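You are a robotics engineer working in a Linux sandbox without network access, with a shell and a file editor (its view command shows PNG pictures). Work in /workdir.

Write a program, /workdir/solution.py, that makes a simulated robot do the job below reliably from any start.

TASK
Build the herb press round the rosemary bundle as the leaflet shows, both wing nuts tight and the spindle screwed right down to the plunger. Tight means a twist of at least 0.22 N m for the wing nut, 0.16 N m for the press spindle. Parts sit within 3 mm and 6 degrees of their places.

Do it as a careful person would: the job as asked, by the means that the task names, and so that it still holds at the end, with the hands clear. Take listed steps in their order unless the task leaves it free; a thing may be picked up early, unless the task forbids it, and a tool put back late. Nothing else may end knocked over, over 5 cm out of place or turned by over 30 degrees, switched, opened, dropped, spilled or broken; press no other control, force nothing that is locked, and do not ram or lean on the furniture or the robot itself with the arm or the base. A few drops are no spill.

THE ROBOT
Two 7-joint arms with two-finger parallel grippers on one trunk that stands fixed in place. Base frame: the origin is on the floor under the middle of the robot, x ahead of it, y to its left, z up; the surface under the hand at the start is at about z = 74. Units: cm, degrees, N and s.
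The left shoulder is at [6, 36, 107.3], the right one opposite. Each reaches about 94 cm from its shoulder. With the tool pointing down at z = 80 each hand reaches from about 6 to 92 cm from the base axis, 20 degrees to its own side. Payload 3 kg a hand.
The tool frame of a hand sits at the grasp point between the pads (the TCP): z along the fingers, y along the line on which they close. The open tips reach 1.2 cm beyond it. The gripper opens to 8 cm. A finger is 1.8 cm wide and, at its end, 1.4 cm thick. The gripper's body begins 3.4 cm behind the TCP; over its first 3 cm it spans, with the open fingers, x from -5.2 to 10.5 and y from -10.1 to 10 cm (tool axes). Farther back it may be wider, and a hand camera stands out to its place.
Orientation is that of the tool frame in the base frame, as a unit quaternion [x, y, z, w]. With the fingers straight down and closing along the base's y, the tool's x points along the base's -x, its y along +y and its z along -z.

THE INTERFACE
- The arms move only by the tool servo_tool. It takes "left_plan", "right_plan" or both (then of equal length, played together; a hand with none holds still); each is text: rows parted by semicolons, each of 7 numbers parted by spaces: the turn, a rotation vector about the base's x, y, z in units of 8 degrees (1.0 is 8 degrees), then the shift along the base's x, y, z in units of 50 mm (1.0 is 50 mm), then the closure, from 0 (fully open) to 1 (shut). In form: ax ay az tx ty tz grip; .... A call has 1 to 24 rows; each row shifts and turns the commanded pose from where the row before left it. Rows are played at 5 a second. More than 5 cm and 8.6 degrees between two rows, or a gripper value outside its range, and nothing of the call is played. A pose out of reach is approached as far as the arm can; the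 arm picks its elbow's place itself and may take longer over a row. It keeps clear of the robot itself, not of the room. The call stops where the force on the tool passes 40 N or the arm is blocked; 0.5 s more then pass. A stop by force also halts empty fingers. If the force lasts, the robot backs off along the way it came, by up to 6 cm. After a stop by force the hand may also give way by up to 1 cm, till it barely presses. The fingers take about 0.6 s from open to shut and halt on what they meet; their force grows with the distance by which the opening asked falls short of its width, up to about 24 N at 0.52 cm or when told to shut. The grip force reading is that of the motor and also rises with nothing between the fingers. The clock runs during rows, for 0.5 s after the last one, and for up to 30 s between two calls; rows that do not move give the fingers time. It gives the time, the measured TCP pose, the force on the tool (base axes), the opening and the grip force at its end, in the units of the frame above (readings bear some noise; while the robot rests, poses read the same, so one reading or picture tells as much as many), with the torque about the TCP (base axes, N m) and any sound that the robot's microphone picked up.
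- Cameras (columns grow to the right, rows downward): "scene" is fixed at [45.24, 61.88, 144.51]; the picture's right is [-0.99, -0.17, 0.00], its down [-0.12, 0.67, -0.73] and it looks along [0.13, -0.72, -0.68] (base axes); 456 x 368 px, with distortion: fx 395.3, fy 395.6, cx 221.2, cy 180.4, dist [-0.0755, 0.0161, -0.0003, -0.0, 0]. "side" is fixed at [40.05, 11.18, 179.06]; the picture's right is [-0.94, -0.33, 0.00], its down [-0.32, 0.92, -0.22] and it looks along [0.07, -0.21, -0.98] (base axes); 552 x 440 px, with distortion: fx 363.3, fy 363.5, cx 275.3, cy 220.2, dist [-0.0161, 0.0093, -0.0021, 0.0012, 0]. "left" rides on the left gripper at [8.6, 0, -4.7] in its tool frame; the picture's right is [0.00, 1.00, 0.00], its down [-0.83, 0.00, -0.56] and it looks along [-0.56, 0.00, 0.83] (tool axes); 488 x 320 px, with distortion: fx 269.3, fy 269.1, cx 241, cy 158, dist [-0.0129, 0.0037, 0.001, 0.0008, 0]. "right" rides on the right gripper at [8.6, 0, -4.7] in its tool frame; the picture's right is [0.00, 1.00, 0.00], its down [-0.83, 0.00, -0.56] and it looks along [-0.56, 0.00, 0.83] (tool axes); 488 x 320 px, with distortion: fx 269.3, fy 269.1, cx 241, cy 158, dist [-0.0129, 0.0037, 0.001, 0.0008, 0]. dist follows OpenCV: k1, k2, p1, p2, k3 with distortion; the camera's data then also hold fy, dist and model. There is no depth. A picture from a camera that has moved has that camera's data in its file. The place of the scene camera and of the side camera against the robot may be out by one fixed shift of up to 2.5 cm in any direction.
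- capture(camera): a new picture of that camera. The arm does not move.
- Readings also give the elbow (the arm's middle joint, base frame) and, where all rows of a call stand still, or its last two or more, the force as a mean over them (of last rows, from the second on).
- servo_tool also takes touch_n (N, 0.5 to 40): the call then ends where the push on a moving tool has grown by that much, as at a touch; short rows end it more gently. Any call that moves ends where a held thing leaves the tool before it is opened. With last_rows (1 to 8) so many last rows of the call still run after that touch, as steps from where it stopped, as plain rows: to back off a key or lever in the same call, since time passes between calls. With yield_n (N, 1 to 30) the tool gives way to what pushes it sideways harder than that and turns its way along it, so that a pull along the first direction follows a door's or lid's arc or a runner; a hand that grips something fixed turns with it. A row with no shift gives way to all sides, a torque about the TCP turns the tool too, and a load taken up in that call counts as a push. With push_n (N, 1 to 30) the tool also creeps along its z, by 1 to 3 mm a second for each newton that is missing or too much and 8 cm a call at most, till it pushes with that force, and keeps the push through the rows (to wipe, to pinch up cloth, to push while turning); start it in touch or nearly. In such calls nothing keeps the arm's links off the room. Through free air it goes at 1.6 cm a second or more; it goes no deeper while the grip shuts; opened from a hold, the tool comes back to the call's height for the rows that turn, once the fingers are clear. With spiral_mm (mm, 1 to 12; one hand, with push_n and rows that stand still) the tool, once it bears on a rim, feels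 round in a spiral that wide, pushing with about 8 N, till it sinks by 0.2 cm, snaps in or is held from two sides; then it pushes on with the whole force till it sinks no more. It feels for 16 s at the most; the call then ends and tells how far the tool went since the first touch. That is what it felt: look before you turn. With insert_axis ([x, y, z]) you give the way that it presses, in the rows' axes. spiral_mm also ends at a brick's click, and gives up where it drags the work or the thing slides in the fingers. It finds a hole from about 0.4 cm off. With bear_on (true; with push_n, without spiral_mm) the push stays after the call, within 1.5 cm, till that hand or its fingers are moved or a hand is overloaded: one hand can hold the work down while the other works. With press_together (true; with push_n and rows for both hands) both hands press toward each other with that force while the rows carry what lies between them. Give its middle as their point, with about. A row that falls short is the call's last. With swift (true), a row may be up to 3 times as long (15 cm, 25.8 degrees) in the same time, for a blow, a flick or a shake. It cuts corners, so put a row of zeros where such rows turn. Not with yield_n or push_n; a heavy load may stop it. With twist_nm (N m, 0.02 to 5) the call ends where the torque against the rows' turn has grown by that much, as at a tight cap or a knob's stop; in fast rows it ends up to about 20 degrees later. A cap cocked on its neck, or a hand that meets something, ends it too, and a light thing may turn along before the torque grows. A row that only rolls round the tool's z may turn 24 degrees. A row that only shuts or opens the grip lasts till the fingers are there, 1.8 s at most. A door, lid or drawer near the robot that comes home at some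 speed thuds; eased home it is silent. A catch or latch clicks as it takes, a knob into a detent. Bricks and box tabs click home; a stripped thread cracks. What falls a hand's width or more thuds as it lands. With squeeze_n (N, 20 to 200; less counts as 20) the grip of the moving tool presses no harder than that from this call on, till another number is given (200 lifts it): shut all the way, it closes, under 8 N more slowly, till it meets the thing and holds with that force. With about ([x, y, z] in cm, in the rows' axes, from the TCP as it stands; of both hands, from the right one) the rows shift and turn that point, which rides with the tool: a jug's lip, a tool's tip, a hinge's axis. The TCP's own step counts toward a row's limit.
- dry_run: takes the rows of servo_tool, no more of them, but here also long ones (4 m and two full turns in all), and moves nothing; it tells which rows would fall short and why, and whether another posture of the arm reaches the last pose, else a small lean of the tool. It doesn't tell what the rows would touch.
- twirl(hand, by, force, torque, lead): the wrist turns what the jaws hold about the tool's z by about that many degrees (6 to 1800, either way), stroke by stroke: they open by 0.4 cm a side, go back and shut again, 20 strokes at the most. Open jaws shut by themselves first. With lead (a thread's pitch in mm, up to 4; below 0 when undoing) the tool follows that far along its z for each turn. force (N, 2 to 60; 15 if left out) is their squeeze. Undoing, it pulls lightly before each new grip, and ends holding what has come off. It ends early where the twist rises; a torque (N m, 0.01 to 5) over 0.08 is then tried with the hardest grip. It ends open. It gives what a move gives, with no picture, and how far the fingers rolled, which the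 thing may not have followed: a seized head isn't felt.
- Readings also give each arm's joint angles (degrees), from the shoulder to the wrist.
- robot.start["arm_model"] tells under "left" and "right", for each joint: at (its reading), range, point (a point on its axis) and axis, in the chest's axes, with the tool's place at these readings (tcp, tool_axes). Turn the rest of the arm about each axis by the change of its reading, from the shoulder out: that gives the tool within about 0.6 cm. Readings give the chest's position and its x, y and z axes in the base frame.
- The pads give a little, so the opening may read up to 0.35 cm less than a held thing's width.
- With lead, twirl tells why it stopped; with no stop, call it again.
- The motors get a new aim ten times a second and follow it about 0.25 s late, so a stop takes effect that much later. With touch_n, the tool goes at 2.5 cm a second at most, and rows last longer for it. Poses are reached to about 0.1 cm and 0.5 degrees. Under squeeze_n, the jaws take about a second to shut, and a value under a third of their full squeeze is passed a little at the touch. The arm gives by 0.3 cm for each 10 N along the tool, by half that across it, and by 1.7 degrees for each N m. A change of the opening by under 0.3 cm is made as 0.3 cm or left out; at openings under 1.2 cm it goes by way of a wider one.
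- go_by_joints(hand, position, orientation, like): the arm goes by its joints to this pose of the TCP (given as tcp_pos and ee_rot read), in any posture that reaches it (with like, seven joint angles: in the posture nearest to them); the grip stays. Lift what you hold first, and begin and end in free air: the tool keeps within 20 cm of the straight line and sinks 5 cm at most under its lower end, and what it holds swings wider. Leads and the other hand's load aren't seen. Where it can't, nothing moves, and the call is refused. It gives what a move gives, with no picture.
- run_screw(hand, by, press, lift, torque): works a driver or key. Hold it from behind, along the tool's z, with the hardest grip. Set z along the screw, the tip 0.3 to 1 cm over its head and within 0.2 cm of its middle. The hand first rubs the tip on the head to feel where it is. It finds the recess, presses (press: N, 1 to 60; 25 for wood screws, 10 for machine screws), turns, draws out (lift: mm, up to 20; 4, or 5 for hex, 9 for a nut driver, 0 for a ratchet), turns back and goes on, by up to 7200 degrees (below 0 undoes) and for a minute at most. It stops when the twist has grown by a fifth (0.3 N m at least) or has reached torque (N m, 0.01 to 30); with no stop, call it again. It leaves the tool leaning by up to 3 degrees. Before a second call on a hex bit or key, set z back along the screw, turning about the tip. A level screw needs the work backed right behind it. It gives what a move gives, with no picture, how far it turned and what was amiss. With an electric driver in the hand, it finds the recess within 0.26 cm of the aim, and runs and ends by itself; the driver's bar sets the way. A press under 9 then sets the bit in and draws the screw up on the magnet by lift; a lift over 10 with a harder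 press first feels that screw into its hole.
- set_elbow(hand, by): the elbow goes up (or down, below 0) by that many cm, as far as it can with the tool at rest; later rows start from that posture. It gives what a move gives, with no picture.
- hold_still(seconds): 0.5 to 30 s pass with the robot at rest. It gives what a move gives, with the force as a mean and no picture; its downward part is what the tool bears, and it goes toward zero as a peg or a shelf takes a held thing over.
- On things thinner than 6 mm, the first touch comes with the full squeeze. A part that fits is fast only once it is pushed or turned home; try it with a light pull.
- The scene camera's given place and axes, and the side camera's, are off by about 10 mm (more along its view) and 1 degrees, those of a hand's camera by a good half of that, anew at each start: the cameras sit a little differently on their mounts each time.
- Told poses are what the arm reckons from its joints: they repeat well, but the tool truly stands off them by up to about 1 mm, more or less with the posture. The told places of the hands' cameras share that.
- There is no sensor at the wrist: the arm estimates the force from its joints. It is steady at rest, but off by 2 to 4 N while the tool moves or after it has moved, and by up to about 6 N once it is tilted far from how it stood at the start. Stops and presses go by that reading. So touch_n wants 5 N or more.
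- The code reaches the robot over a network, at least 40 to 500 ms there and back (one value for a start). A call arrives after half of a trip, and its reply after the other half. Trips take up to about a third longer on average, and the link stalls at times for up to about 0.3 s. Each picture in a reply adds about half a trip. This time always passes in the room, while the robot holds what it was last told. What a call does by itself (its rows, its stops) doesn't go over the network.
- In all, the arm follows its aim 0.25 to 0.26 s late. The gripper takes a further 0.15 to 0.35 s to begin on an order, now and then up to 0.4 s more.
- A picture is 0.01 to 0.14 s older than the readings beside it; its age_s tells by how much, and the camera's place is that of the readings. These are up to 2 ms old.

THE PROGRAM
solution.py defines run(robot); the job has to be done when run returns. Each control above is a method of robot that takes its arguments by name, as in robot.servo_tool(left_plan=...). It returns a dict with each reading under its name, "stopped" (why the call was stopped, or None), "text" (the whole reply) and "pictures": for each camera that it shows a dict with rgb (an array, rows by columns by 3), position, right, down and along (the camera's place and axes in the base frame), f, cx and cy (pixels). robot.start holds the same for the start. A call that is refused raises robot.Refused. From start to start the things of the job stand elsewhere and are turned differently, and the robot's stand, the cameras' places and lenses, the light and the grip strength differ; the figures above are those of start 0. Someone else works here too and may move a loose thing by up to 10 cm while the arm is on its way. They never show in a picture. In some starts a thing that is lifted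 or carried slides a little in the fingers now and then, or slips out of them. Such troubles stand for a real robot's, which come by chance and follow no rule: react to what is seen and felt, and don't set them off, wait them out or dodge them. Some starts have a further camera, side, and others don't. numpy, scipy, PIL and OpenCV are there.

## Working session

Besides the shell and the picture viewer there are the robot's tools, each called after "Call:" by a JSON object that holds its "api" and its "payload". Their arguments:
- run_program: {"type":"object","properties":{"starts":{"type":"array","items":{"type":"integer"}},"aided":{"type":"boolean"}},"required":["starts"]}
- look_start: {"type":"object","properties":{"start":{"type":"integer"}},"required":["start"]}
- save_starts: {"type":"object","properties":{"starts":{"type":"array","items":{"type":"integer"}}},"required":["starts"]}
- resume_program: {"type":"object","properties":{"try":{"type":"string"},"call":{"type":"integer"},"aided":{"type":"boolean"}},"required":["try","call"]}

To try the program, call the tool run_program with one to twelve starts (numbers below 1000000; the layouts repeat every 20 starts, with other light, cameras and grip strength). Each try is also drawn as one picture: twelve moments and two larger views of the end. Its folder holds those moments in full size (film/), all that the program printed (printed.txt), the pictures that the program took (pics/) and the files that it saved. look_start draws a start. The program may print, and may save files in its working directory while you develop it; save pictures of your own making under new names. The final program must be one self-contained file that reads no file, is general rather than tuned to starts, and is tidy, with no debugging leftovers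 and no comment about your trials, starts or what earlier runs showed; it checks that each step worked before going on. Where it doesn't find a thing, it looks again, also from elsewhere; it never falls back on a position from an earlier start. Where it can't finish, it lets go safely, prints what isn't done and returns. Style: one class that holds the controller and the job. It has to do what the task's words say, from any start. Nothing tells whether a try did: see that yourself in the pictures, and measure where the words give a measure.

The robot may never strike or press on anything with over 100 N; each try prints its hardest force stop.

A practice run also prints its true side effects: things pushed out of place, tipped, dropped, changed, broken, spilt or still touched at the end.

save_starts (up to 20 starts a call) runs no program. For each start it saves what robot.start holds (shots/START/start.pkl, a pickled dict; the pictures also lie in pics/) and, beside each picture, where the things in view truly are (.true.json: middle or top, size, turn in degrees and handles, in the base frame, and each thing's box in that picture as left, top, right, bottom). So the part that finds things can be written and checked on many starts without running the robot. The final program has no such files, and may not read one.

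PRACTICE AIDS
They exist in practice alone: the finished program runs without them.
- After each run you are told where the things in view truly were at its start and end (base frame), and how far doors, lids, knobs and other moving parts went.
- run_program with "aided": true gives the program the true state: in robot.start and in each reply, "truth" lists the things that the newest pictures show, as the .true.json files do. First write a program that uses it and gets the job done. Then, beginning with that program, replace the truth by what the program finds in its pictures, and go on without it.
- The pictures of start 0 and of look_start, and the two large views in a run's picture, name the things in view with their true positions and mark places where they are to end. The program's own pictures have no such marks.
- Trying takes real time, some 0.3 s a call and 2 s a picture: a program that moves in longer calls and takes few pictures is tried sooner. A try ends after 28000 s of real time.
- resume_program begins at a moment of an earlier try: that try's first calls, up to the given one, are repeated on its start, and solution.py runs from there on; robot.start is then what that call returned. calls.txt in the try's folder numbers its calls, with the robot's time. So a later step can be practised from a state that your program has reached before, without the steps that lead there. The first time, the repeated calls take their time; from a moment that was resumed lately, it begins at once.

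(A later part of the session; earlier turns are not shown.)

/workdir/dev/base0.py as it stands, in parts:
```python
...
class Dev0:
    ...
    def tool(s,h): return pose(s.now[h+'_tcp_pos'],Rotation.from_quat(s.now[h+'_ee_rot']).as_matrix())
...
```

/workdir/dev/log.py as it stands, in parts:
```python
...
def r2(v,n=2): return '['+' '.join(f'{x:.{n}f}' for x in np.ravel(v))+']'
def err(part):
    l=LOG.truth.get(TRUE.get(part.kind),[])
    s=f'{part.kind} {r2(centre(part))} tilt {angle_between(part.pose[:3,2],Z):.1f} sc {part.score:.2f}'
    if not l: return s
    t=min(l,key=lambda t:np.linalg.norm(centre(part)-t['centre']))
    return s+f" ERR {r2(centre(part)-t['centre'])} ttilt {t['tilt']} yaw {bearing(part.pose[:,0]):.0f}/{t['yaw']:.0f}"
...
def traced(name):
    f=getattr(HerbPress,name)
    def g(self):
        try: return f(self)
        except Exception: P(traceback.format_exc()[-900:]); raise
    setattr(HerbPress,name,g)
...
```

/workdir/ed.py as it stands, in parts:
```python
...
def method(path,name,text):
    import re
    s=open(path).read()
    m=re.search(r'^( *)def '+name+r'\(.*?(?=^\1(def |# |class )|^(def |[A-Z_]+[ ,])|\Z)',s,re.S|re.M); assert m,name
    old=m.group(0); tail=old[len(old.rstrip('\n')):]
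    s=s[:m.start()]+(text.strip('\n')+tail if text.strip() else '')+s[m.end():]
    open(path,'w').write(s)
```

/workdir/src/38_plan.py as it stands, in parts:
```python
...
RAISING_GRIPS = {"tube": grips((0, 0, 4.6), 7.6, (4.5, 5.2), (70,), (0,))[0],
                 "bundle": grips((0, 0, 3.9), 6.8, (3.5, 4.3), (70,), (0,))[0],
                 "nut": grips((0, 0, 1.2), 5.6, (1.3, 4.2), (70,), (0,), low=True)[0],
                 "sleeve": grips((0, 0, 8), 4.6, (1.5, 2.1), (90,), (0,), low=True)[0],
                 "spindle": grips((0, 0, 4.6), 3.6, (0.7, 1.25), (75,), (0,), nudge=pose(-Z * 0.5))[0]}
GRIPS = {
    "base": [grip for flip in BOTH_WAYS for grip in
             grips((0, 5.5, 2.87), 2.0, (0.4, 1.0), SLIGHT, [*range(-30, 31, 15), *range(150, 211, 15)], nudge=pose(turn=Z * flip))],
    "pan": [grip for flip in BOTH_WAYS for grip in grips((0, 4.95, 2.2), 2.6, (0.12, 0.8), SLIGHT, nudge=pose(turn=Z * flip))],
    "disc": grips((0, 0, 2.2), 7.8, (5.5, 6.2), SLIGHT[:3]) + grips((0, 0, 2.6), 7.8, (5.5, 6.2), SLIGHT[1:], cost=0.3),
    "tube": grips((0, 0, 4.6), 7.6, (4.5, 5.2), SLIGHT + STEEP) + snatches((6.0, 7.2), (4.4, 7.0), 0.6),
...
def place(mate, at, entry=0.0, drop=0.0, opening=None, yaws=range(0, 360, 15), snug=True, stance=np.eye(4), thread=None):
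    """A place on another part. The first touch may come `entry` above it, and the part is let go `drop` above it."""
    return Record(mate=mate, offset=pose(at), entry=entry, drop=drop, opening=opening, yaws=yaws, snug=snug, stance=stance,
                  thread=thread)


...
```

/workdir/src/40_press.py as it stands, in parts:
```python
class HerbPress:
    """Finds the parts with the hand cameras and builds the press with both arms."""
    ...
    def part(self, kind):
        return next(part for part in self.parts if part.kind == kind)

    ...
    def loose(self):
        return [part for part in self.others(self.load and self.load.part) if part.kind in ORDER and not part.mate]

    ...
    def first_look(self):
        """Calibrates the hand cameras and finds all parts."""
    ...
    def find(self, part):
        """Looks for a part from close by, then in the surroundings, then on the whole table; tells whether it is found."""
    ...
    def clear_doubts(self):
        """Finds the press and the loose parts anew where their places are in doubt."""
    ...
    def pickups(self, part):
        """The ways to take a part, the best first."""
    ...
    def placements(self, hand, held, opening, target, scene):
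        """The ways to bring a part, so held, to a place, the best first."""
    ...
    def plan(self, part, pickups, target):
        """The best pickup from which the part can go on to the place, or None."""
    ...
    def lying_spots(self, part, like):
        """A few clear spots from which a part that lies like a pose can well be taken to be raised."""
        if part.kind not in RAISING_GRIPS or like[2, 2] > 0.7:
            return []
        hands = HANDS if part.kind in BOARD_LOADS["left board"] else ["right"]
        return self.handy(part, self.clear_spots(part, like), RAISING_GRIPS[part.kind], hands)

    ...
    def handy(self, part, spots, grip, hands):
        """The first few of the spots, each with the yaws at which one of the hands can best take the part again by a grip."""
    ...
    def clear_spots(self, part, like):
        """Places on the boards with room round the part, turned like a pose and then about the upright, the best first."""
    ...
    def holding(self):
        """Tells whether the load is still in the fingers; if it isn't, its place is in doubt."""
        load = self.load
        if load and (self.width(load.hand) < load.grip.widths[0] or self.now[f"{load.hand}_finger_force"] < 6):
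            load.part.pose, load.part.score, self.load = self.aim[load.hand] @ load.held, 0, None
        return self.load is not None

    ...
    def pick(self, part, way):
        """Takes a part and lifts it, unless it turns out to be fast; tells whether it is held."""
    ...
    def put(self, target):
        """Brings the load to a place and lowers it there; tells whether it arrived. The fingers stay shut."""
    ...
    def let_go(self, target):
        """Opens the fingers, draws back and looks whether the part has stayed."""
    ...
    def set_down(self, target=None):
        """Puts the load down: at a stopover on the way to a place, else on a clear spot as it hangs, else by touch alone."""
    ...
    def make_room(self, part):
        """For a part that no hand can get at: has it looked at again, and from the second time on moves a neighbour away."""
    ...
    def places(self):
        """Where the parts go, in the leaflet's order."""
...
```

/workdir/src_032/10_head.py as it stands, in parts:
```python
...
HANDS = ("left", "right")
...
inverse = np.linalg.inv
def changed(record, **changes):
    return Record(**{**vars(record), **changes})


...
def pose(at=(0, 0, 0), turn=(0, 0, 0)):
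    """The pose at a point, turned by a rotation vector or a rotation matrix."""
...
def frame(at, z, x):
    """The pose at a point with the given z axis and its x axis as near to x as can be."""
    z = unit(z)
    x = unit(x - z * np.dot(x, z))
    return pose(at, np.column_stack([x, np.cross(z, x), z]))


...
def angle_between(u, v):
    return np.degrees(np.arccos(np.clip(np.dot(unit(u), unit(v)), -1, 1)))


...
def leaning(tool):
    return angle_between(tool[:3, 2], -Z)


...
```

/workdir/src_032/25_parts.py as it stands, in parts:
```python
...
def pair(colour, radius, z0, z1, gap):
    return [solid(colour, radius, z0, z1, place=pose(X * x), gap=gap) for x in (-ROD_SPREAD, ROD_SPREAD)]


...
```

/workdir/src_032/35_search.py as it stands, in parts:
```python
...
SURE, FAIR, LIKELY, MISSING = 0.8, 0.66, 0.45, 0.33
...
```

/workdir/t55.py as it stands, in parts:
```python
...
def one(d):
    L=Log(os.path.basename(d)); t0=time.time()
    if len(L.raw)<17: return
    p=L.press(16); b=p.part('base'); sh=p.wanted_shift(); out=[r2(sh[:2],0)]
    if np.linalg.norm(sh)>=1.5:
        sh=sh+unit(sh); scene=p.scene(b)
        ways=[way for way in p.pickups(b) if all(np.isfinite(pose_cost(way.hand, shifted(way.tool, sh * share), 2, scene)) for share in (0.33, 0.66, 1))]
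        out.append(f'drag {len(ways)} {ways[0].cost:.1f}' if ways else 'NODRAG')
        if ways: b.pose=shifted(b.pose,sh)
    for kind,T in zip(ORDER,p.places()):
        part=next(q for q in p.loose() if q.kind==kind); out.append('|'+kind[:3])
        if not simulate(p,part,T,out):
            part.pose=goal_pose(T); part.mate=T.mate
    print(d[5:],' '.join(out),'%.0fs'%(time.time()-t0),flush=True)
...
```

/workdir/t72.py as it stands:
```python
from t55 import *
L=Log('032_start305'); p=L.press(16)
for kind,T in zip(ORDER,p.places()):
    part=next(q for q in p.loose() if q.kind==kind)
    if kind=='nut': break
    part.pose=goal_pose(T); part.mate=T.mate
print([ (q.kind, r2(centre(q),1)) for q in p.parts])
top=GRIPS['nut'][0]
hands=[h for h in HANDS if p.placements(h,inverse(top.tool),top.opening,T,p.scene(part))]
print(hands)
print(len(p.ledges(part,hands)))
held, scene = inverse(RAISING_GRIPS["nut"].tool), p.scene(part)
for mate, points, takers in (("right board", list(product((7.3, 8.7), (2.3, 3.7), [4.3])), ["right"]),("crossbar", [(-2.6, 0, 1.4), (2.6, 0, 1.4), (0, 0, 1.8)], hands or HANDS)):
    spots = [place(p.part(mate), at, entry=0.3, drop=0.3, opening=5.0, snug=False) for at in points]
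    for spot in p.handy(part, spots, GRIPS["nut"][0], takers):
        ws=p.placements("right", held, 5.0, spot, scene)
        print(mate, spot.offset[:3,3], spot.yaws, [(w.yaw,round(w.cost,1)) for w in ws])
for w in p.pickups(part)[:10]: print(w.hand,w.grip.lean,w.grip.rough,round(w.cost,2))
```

```bash
cd /workdir && cat src/25_parts.py && cat >> t72.py <<'EOF'
print('tilted')
pk=p.pickups(part)
up=frame((0,0,0),Z,part.pose[:3,0 if abs(part.pose[2,0])<0.7 else 1])
for tilt in (0,10,-10,15,-15,20,-20,25,-25,30,-30,35,-35):
    for spot in p.clear_spots(part,up@pose(turn=X*tilt))[:3]:
        w=p.plan(part,pk,spot)
        if w:
            held=inverse(w.tool)@part.pose; e=p.placements(w.hand,held,w.grip.opening,spot,p.scene(part))[0]
            print(tilt,r2(spot.offset[:3,3],1),w.grip.lean,round(w.cost,1),round(e.cost,1),round(leaning(e.tool)), r2(e.tool[:3,3],1))
        else: print(tilt,None)
EOF
python t72.py | sed -n '/tilted/,$p'
```

```text
def wing(turn):
    outline = [(0.7, 0.12), (1.36, 0.39), (1.95, 1.35), (1.71, 2.18), (1.13, 2.1), (0.7, 1.0)]
    return solid("glinting", outline, -0.18, 0.18, place=pose(turn=Z * turn) @ pose(turn=X * 90), gap=0.15)


def knob(radius, z0, z1):
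    outline = np.stack([circle(radius, 6, 30 + aside) for aside in (-4, 4)], axis=1).reshape(-1, 2)
    return solid("black", outline, z0, z1, gap=0.2)


def pair(colour, radius, z0, z1, gap):
    return [solid(colour, radius, z0, z1, place=pose(X * x), gap=gap) for x in (-ROD_SPREAD, ROD_SPREAD)]


TABLE = 74.0
BOARD = 0.8
ROD_SPREAD = 7.8
SHAPES = {
    "base": [solid("teal", rounded_box(10, 6.4, 1.5), 0, 1.45, gap=0.5), solid("teal", 5.8, 1.45, 2.25, 5.17, gap=0.5),
             *pair("steel", 0.4, 1.45, 14.9, 0.4)],
    "pan": [solid("mirroring", 5.1, 0, 3.2, 4.8, gap=0.4), solid("steel", 4.8, 0, 0.4, gap=0.6), solid("steel", 0.4, 0.4, 1.4)],
    "disc": [solid("white", 3.0, 0, 2.1, 2.55), solid("white", 2.55, 0, 1.2, 0.43)],
    "tube": [solid("mirroring", 2.5, 0, 6, 2.23)],
    "bundle": [solid("green", 2.02, 0.5, 4.5), solid("green", 1.57, 0, 5)],
    "plunger": [solid("red", 2.12, 0, 0.78), solid("red", 0.88, 0.78, 3.4)],
    "sleeve": [solid("black", 0.93, 0, 11, 0.57)],
    "crossbar": [solid("brown", rounded_box(9.5, 1.6, 0.55), 0, 1.4, 0.6), solid("brass", 1.3, 1.4, 1.8, 0.72, gap=0.2),
                 *pair("black", 0.43, 1.35, 1.4, 0.2)],
    "nut": [solid("glinting", 0.84, 0, 1.2, 0.42, gap=0.15), wing(0), wing(180)],
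    "spindle": [solid("glinting", 0.55, 0, 6.55, gap=0.2), knob(2.28, 6.55, 7.91), knob(1.98, 7.91, 8.2)],
    "left board": [solid("wood", rounded_box(13.5, 15.5, 0.05), 0, 0.8, gap=1.0)],
    "right board": [solid("wood", rounded_box(13.5, 15.5, 0.05), 0, 0.8, gap=1.0),
                    solid("wood", rounded_box(1.8, 1.8, 0.05), 0.8, 4.3, 0.6, pose([8, 3, 0]), gap=0.8),
                    *[solid("wood", 0.35, 0.8, 3.0, place=pose([x, 7, 0]), gap=1.0) for x in (-9, -2)]],
}
COLOURS = {
    "teal": [(-0.39, -0.05, -0.7), (0.17, 0.17, 0.7)],
    "wood": [(0.2, 0.34, -0.4), (0.08, 0.13, 0.45)],
    "green": [(0.06, 0.33, -0.56), (0.07, 0.14, 0.5)],
    "red": [(0.9, 0.16, -0.9), (0.33, 0.3, 0.7)],
    "brown": [(0.3, 0.3, -1.15), (0.12, 0.2, 0.35)],
    "brass": [(0.23, 0.68, -0.74), (0.12, 0.18, 0.55)],
    "black": [(0.04, 0.05, -1.45), (0.14, 0.2, 0.5)],
    "steel": [(0.02, 0.04, -0.35), (0.1, 0.16, 0.8)],
    "white": [(0.0, 0.03, -0.1), (0.08, 0.13, 0.55)],
}


tilted
0 None
0 None
0 None
10 None
10 None
10 None
-10 None
-10 None
-10 None
15 None
15 None
15 None
-15 None
-15 None
-15 None
20 [-2.5 -9.5 0.8] 70 2.8 0.5 50 [51.0 -40.7 76.7]
20 [-5.0 -9.5 0.8] 70 2.8 1.0 50 [50.8 -37.2 76.7]
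20 [0.0 -9.5 0.8] 70 2.8 0.3 50 [51.2 -42.2 76.7]
-20 None
-20 None
-20 None
25 [-2.5 -9.5 0.8] 70 2.8 0.2 45 [51.1 -39.7 76.8]
25 [-5.0 -9.5 0.8] 70 2.8 0.5 45 [50.9 -37.2 76.8]
25 [0.0 -9.5 0.8] 70 2.8 0.3 45 [51.2 -42.2 76.8]
-25 None
-25 None
-25 None
30 [-2.5 -9.5 0.8] 70 2.8 0.2 40 [51.2 -39.7 76.9]
30 [-5.0 -9.5 0.8] 70 2.8 0.2 40 [51.1 -37.3 76.9]
30 [0.0 -9.5 0.8] 70 2.8 0.3 40 [51.2 -42.2 76.9]
-30 None
-30 None
-30 None
35 [-2.5 -9.5 0.8] 90 2.1 0.6 55 [51.1 -40.3 76.9]
35 [-5.0 -9.5 0.8] 70 2.8 0.2 35 [51.1 -37.3 76.9]
35 [0.0 -9.5 0.8] 90 2.1 0.5 55 [51.2 -42.6 76.9]
-35 None
-35 None
-35 None
```

```bash
cd /workdir && ls dev && cat dev/zdrop.py && cat ed.py build.py && cat dev/log.py | head -120
```

```text
base0.py
collect1.py
collect2.py
collect3.py
exp1.py
exp2.py
exp3.py
exp4.py
exp5.py
exp6.py
exp7.py
exp8.py
exp9.py
log.py
quiet.py
vis0.py
zdrop.py


_install = HerbPress.install
class Enough(Exception): pass
def install(self, part, target):
    if part.kind == 'nut': raise Enough('enough')
    rng = np.random.default_rng(int(abs(centre(part)[0]) * 1000))
    if part.kind != 'pan' and not (part.kind == 'sleeve' and self.undone[1] == 'sleeve'):
        self.clear_doubts()
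        if part.score >= SURE or self.find(part):
            way = self.plan(part, self.pickups(part), target)
            if way and self.pick(part, way):
                hand = way.hand; start = self.aim[hand]
                goal = apply(goal_pose(target), part.middle); s = rng.uniform(0.1, 0.5)
                at = start[:3, 3] * (1 - s) + goal * s
                tilt = part.kind in ('tube', 'bundle', 'plunger')
                at[2] = max(start[2, 3], 88) + rng.uniform(0, 3 if tilt else 6)
                end = pose(at, start[:3, :3])
                if tilt: end = turned(end, end[:3, 1] * rng.choice([-1, 1]) * 50, at)
                self.travel(hand, pose(at, start[:3, :3])); 
                if self.holding():
                    self.move(hand, end)
                    P('DROP', part.kind, r2(at))
                    self.set_jaws(hand, 8); self.holding()
                    if self.load: self.load.part.pose, self.load.part.score, self.load = self.aim[hand] @ self.load.held, 0, None
                    self.move(hand, pose(at + 3 * Z, start[:3, :3]))
    return _install(self, part, target)
HerbPress.install = install
def sub(path, *pairs):
    s=open(path).read()
    for a,b in pairs:
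        assert s.count(a)==1,(path,a,s.count(a))
        s=s.replace(a,b)
    open(path,'w').write(s)
def method(path,name,text):
    import re
    s=open(path).read()
    m=re.search(r'^( *)def '+name+r'\(.*?(?=^\1(def |# |class )|^(def |[A-Z_]+[ ,])|\Z)',s,re.S|re.M); assert m,name
    old=m.group(0); tail=old[len(old.rstrip('\n')):]
    s=s[:m.start()]+(text.strip('\n')+tail if text.strip() else '')+s[m.end():]
    open(path,'w').write(s)
import sys,glob
parts=sys.argv[1:]
out=''
for p in parts:
    for f in sorted(glob.glob(p)): out+=open(f).read()
open('solution.py','w').write(out)
compile(out,'solution.py','exec')


import resource, os, re, pickle, time, traceback, functools
LOG = Record(f=None, depth=0, views=[], truth={}, t0=time.time(), tag='')
TRUE = {'base':'press base','pan':'drip pan','disc':'drain disc','tube':'sieve tube','bundle':'rosemary bundle','plunger':'red plunger','crossbar':'wooden crossbar','sleeve':'black sleeve','nut':'wing nut','spindle':'press spindle'}
def P(*a):
    LOG.f.write('  '*LOG.depth+' '.join(str(x) for x in a)+'\n'); LOG.f.flush()
def r2(v,n=2): return '['+' '.join(f'{x:.{n}f}' for x in np.ravel(v))+']'
def err(part):
    l=LOG.truth.get(TRUE.get(part.kind),[])
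    s=f'{part.kind} {r2(centre(part))} tilt {angle_between(part.pose[:3,2],Z):.1f} sc {part.score:.2f}'
    if not l: return s
    t=min(l,key=lambda t:np.linalg.norm(centre(part)-t['centre']))
    return s+f" ERR {r2(centre(part)-t['centre'])} ttilt {t['tilt']} yaw {bearing(part.pose[:,0]):.0f}/{t['yaw']:.0f}"
def tl(h,T):
    l,y=swing_twist(T); return f'{h[0]} {r2(T[:3,3],1)} lean {np.linalg.norm(l):.0f} roll {wrist_roll(h,T)[0]:.0f} str {stretch(h,T):.0f}'
def brief(x):
    if isinstance(x,Record):
        if hasattr(x,'kind'): return err(x)
        if hasattr(x,'grip') and hasattr(x,'tool'): return f'way({tl(x.hand,x.tool)} glean {x.grip.lean} at {r2(x.grip.tool[:3,3],1)} cost {x.cost:.1f})'
        if hasattr(x,'mate'): return f'on {x.mate.kind} {r2(x.offset[:3,3],1)}'
        if hasattr(x,'image'): return f'view{x.no}'
        return '.'
    if isinstance(x,np.ndarray): return r2(x[:3,3]) if x.shape==(4,4) else r2(x)
    if isinstance(x,list): return f'list{len(x)}'
    if isinstance(x,(float,np.floating)): return f'{x:.2f}'
    if isinstance(x,tuple): return ''
    return str(x)
def wrap_method(name,enter=True):
    f=getattr(HerbPress,name)
    @functools.wraps(f)
    def g(self,*a,**k):
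        if enter: P(f'> {name}',*[brief(x) for x in a],f't={self.now["time_s"]} n={LOG.n} r={time.time()-LOG.t0:.0f}')
        LOG.depth+=1
        try: r=f(self,*a,**k)
        finally: LOG.depth-=1
        extra=''
        if name in('confirm','find','let_go','screw_down') and hasattr(a[0],'kind'): extra=err(a[0])
        if name=='measure_load': extra=err(self.load.part)+f' held {r2(self.load.held[:3,3])} ax {r2(self.load.held[:3,2])} x {r2(self.load.held[:3,0])} {LOG.fit/.7:.2f} {LOG.rates[-1:]}'
        if name=='stroke': extra=r2(self.load.part.pose[:3,3])
        if name=='lower': extra=f'left {self.aim[a[0]][2,3]-a[1]:.2f}'
        if name=='confirm': extra+=f' rate {LOG.rates[-1]}'
        if name=='follow_press': extra=err(self.part('base'))+f' fit {LOG.fit:.2f}'
        if name=='first_look': extra=''.join('\n    '+err(p) for p in self.parts)
        if name=='follow_press': extra+=f' basescore {self.part("base").score:.2f}'
        if name in('confirm','measure_load'): LOG.rates=[]
        P(f'< {name}' if enter else f'- {name} '+' '.join(brief(x) for x in a[:2]),'=',brief(r),extra)
        return r
    setattr(HerbPress,name,g)
for n in 'first_look find look_closer look_round survey grasp put insert let_go set_down make_room centre_bundle install screw_down bring_base_near'.split(): wrap_method(n)
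for n in 'is_fast confirm follow_press measure_load plan lower stroke wanted_shift'.split(): wrap_method(n,False)
LOG.rates=[]; LOG.n=0; LOG.fit=0
_rate,_fit,_call,_snap,_reach=rate,fit_pose,HerbPress.call,HerbPress.snap,HerbPress.in_reach
def rate(*a,**k):
    r=_rate(*a,**k); LOG.rates.append(round(float(r),2)); return r
def fit_pose(*a,**k):
    LOG.fit=_fit(*a,**k); return LOG.fit
def note(r):
    if r.get('truth'):
        T={}
        for t in r['truth']: T.setdefault(t['name'],[]).append(t)
        LOG.truth.update(T)
def call(self,control,**k):
    r=_call(self,control,**k); LOG.n+=1; note(r)
    if control=='set_elbow': P(f". {LOG.n} elbow {k['hand']} {r[k['hand']+'_elbow']} q={r2(r[k['hand']+'_joint angles'],0)} t={r['time_s']}",[l for l in r['text'].split('\n') if not re.match(r'(time_s|left_|right_|chest|truth|\w+ joints allow)',l)])
    if control=='servo_tool':
        h='left' if 'left_plan' in k else 'right'; n=self.now
        extra=[l for l in n['text'].split('\n') if l and not re.match(r'(time_s|left_|right_|chest|truth|\w+ joints allow|\w+ hand: (played|all))',l)]
        opts={a:b for a,b in k.items() if 'plan' not in a}; rows=k[h+'_plan'].count(';')+1
        if opts or r['stopped'] or rows==1 or any('heard' in l or 'reach' in l for l in extra):
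            P(f". {LOG.n} {h[0]}{rows} {opts or ''} p={n[h+'_tcp_pos']} F={n[h+'_ft_force']} M={n[h+'_moment'][2]} w={n[h+'_gripper_width']} g={n[h+'_finger_force']} q={r2(n[h+'_joint angles'][2:],0)}",'STOP' if r['stopped'] else '',' | '.join(extra).replace("the commanded pose now lies on the row's line, as far along as the tool got",'')[:330])
    return r
def snap(self,hand):
    v=_snap(self,hand); v.no=len(LOG.views)
    LOG.views.append(dict(pic={k:(cv2.imencode('.png',x)[1] if k=='rgb' else x) for k,x in self.now['pictures'][hand].items()},hand=hand,width=self.width(hand),truth=self.now.get('truth'),n=LOG.n,t=self.now['time_s'],
        parts=[(p.kind,p.pose.copy(),p.mate is not None) for p in self.parts],held=self.load and (self.load.part.kind,self.load.held.copy())))
    return v
def in_reach(self,hand,*tools):
    r=_reach(self,hand,*tools); LOG.n+=1
    if not r: P('  unreachable',tl(hand,tools[-1]))
    return r
_look=HerbPress.look
def look(self,hand):
    before=[p.score for p in self.parts]; v=_look(self,hand)
    for p,b in zip(self.parts,before):
        if p.score<b: P('MISSED',f'view{v.no}',err(p))
    return v
HerbPress.call,HerbPress.snap,HerbPress.in_reach,HerbPress.look=call,snap,in_reach,look
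_init=HerbPress.__init__
def init(self,robot): _init(self,robot); LOG.press=self
HerbPress.__init__=init
def traced(name):
    f=getattr(HerbPress,name)
    def g(self):
        try: return f(self)
        except Exception: P(traceback.format_exc()[-900:]); raise
    setattr(HerbPress,name,g)
traced('build'); traced('finish')
_run=run
def run(robot):
    LOG.f=open('out.txt','w'); note(robot.start)
    try: _run(robot)
    except Exception: P(traceback.format_exc()); print('CRASH',traceback.format_exc()[-300:])
    finally:
        s=LOG.press; P('end',s.now['time_s'],'real',round(time.time()-LOG.t0),s.undone)
        print('t',s.now['time_s'],'real',round(time.time()-LOG.t0),'MB',resource.getrusage(resource.RUSAGE_SELF).ru_maxrss//1024)
        pickle.dump(dict(views=LOG.views,bias=s.bias,mounts=s.mounts,white=s.white,leaflet=[{**vars(p),'solids':[vars(x) for x in p.solids]} for p in s.parts if p.kind=='leaflet'][0],parts=[(p.kind,p.pose,p.mate is not None) for p in s.parts]),open('log.pkl','wb'))
```

```bash
cd /workdir && cp -r src src_033 && cat > e1.py <<'EOF'
from ed import *
P='src/40_press.py'
method(P,'stopovers','''
    def stopovers(self, part, target):
        """Places where a part can be put to be taken anew: upright, or lying the right way for being raised.

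        A nut is too small for a flat hand to stand it on a board, but it rights itself there from a slight tilt.
        """
        top, axis, like = GRIPS[part.kind][0], part.pose[:3, 2], part.pose
        upright = frame((0, 0, 0), Z, part.pose[:3, 0 if abs(part.pose[2, 0]) < 0.7 else 1])
        if part.kind == "spindle":
            yield place(self.part("right board"), (8, 3, 3.0), entry=1.3)
        elif part.kind == "nut" and axis[2] < 0.7:
            like = frame((0, 0, 0), axis * [1, 1, 0], part.pose[:3, 0])
            yield from self.ledges(part)
            for tilt in (20, -20, 27, -27):
                yield from self.clear_spots(part, upright @ pose(turn=X * tilt))[:3]
        elif part.kind != "sleeve":
            hands = [hand for hand in HANDS if self.placements(hand, inverse(top.tool), top.opening, target, self.scene(part))]
            yield from self.handy(part, self.clear_spots(part, upright), top, hands or HANDS)
        yield from self.lying_spots(part, like)
''')
method(P,'ledges','''
    def ledges(self, nut):
        """The best of the places on the spindle's stand on which a flat hand can stand a nut."""
        held, scene, found = inverse(RAISING_GRIPS["nut"].tool), self.scene(nut), []
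        spots = [place(self.part("right board"), at, entry=0.3, drop=0.3, opening=5.0, snug=False)
                 for at in product((7.3, 8.7), (2.3, 3.7), [4.3])]
        for spot in self.handy(nut, spots, GRIPS["nut"][0], ["right"]):
            found += [(way.cost, spot) for way in self.placements("right", held, 5.0, spot, scene)[:1]]
        found.sort(key=lambda pair: pair[0])
        return [spot for cost, spot in found if cost < found[0][0] + 1]
''')
EOF
python e1.py && cat > dev/znut.py <<'EOF'


def build(self):
    self.first_look()
    target = self.places()[8]
    target = changed(target, mate=changed(self.part('right board')), offset=pose((8, 3, 9)), thread=None)
    for part in [p for p in self.loose() if p.kind == 'nut']:
        P('NUT', err(part))
        for k in range(5):
            self.clear_doubts()
            if part.score < SURE and not self.find(part): P('LOST'); break
            if part.pose[2, 2] > 0.9: P('UPRIGHT after', k, err(part)); print('upright after', k); break
            pickups = self.pickups(part)
            plans = ((goal, self.plan(part, pickups, goal)) for goal in chain(self.stopovers(part, target), [None]))
            goal, way = next((plan for plan in plans if plan[1]), (None, None))
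            if goal: P('STANCE', round(angle_between(goal.stance[:3, 2], Z)))
            if not way: self.make_room(part)
            elif self.pick(part, way) and goal and self.put(goal): self.let_go(goal)
            elif self.holding(): self.set_down(target)
HerbPress.build = build
HerbPress.ledges = lambda self, nut: []
traced('build')
EOF
python build.py 'src/*.py' dev/log.py dev/znut.py && sed -i 's/part=next(q for q in p.loose() if q.kind==kind); out/part=max((q for q in p.loose() if q.kind==kind),key=lambda q:q.score+0.2*q.pose[2,2]); out/' t55.py && head -20 lab2.py
```

```text
import pickle,glob,sys,os,time
for f in sorted(glob.glob('/workdir/src/*.py')): exec(compile(open(f).read(),f,'exec'))
TRUE = {'base':'press base','pan':'drip pan','disc':'drain disc','tube':'sieve tube','bundle':'rosemary bundle','plunger':'red plunger','crossbar':'wooden crossbar','sleeve':'black sleeve','nut':'wing nut','spindle':'press spindle'}
np.set_printoptions(precision=2,suppress=True,linewidth=200)
def r2(v,n=2): return '['+' '.join(f'{x:.{n}f}' for x in np.ravel(v))+']'
class Log:
    def __init__(s,run):
        s.dir=sorted(glob.glob(f'/workdir/runs/{run}'))[-1]
        s.d=pickle.load(open(s.dir+'/log.pkl','rb')); s.raw=s.d['views']; s.cache={}
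    def view(s,k):
        if k not in s.cache:
            l=s.raw[k]; pic=dict(l['pic']); pic['rgb']=cv2.imdecode(pic['rgb'],1)
            v=make_view(pic,l['hand'],l['width']); v.rgb=pic['rgb']
            v.tool=shifted(v.tool,-s.d['bias'][v.hand]); v.eye=v.tool@s.d['mounts'][v.hand]; describe(v,s.d['white'][v.hand]); v.no=k
            s.cache[k]=v
        return s.cache[k]
    def parts(s,k):
        out=[make_part(kind,p.copy()) if kind!='leaflet' else s.leaflet() for kind,p,m in s.raw[k]['parts']]
        for p,(_,_,m) in zip(out,s.raw[k]['parts']): p.score=1.0; p.mate=out[0] if m else None
        if out and all(p.kind!='leaflet' for p in out): out.append(s.leaflet())
```

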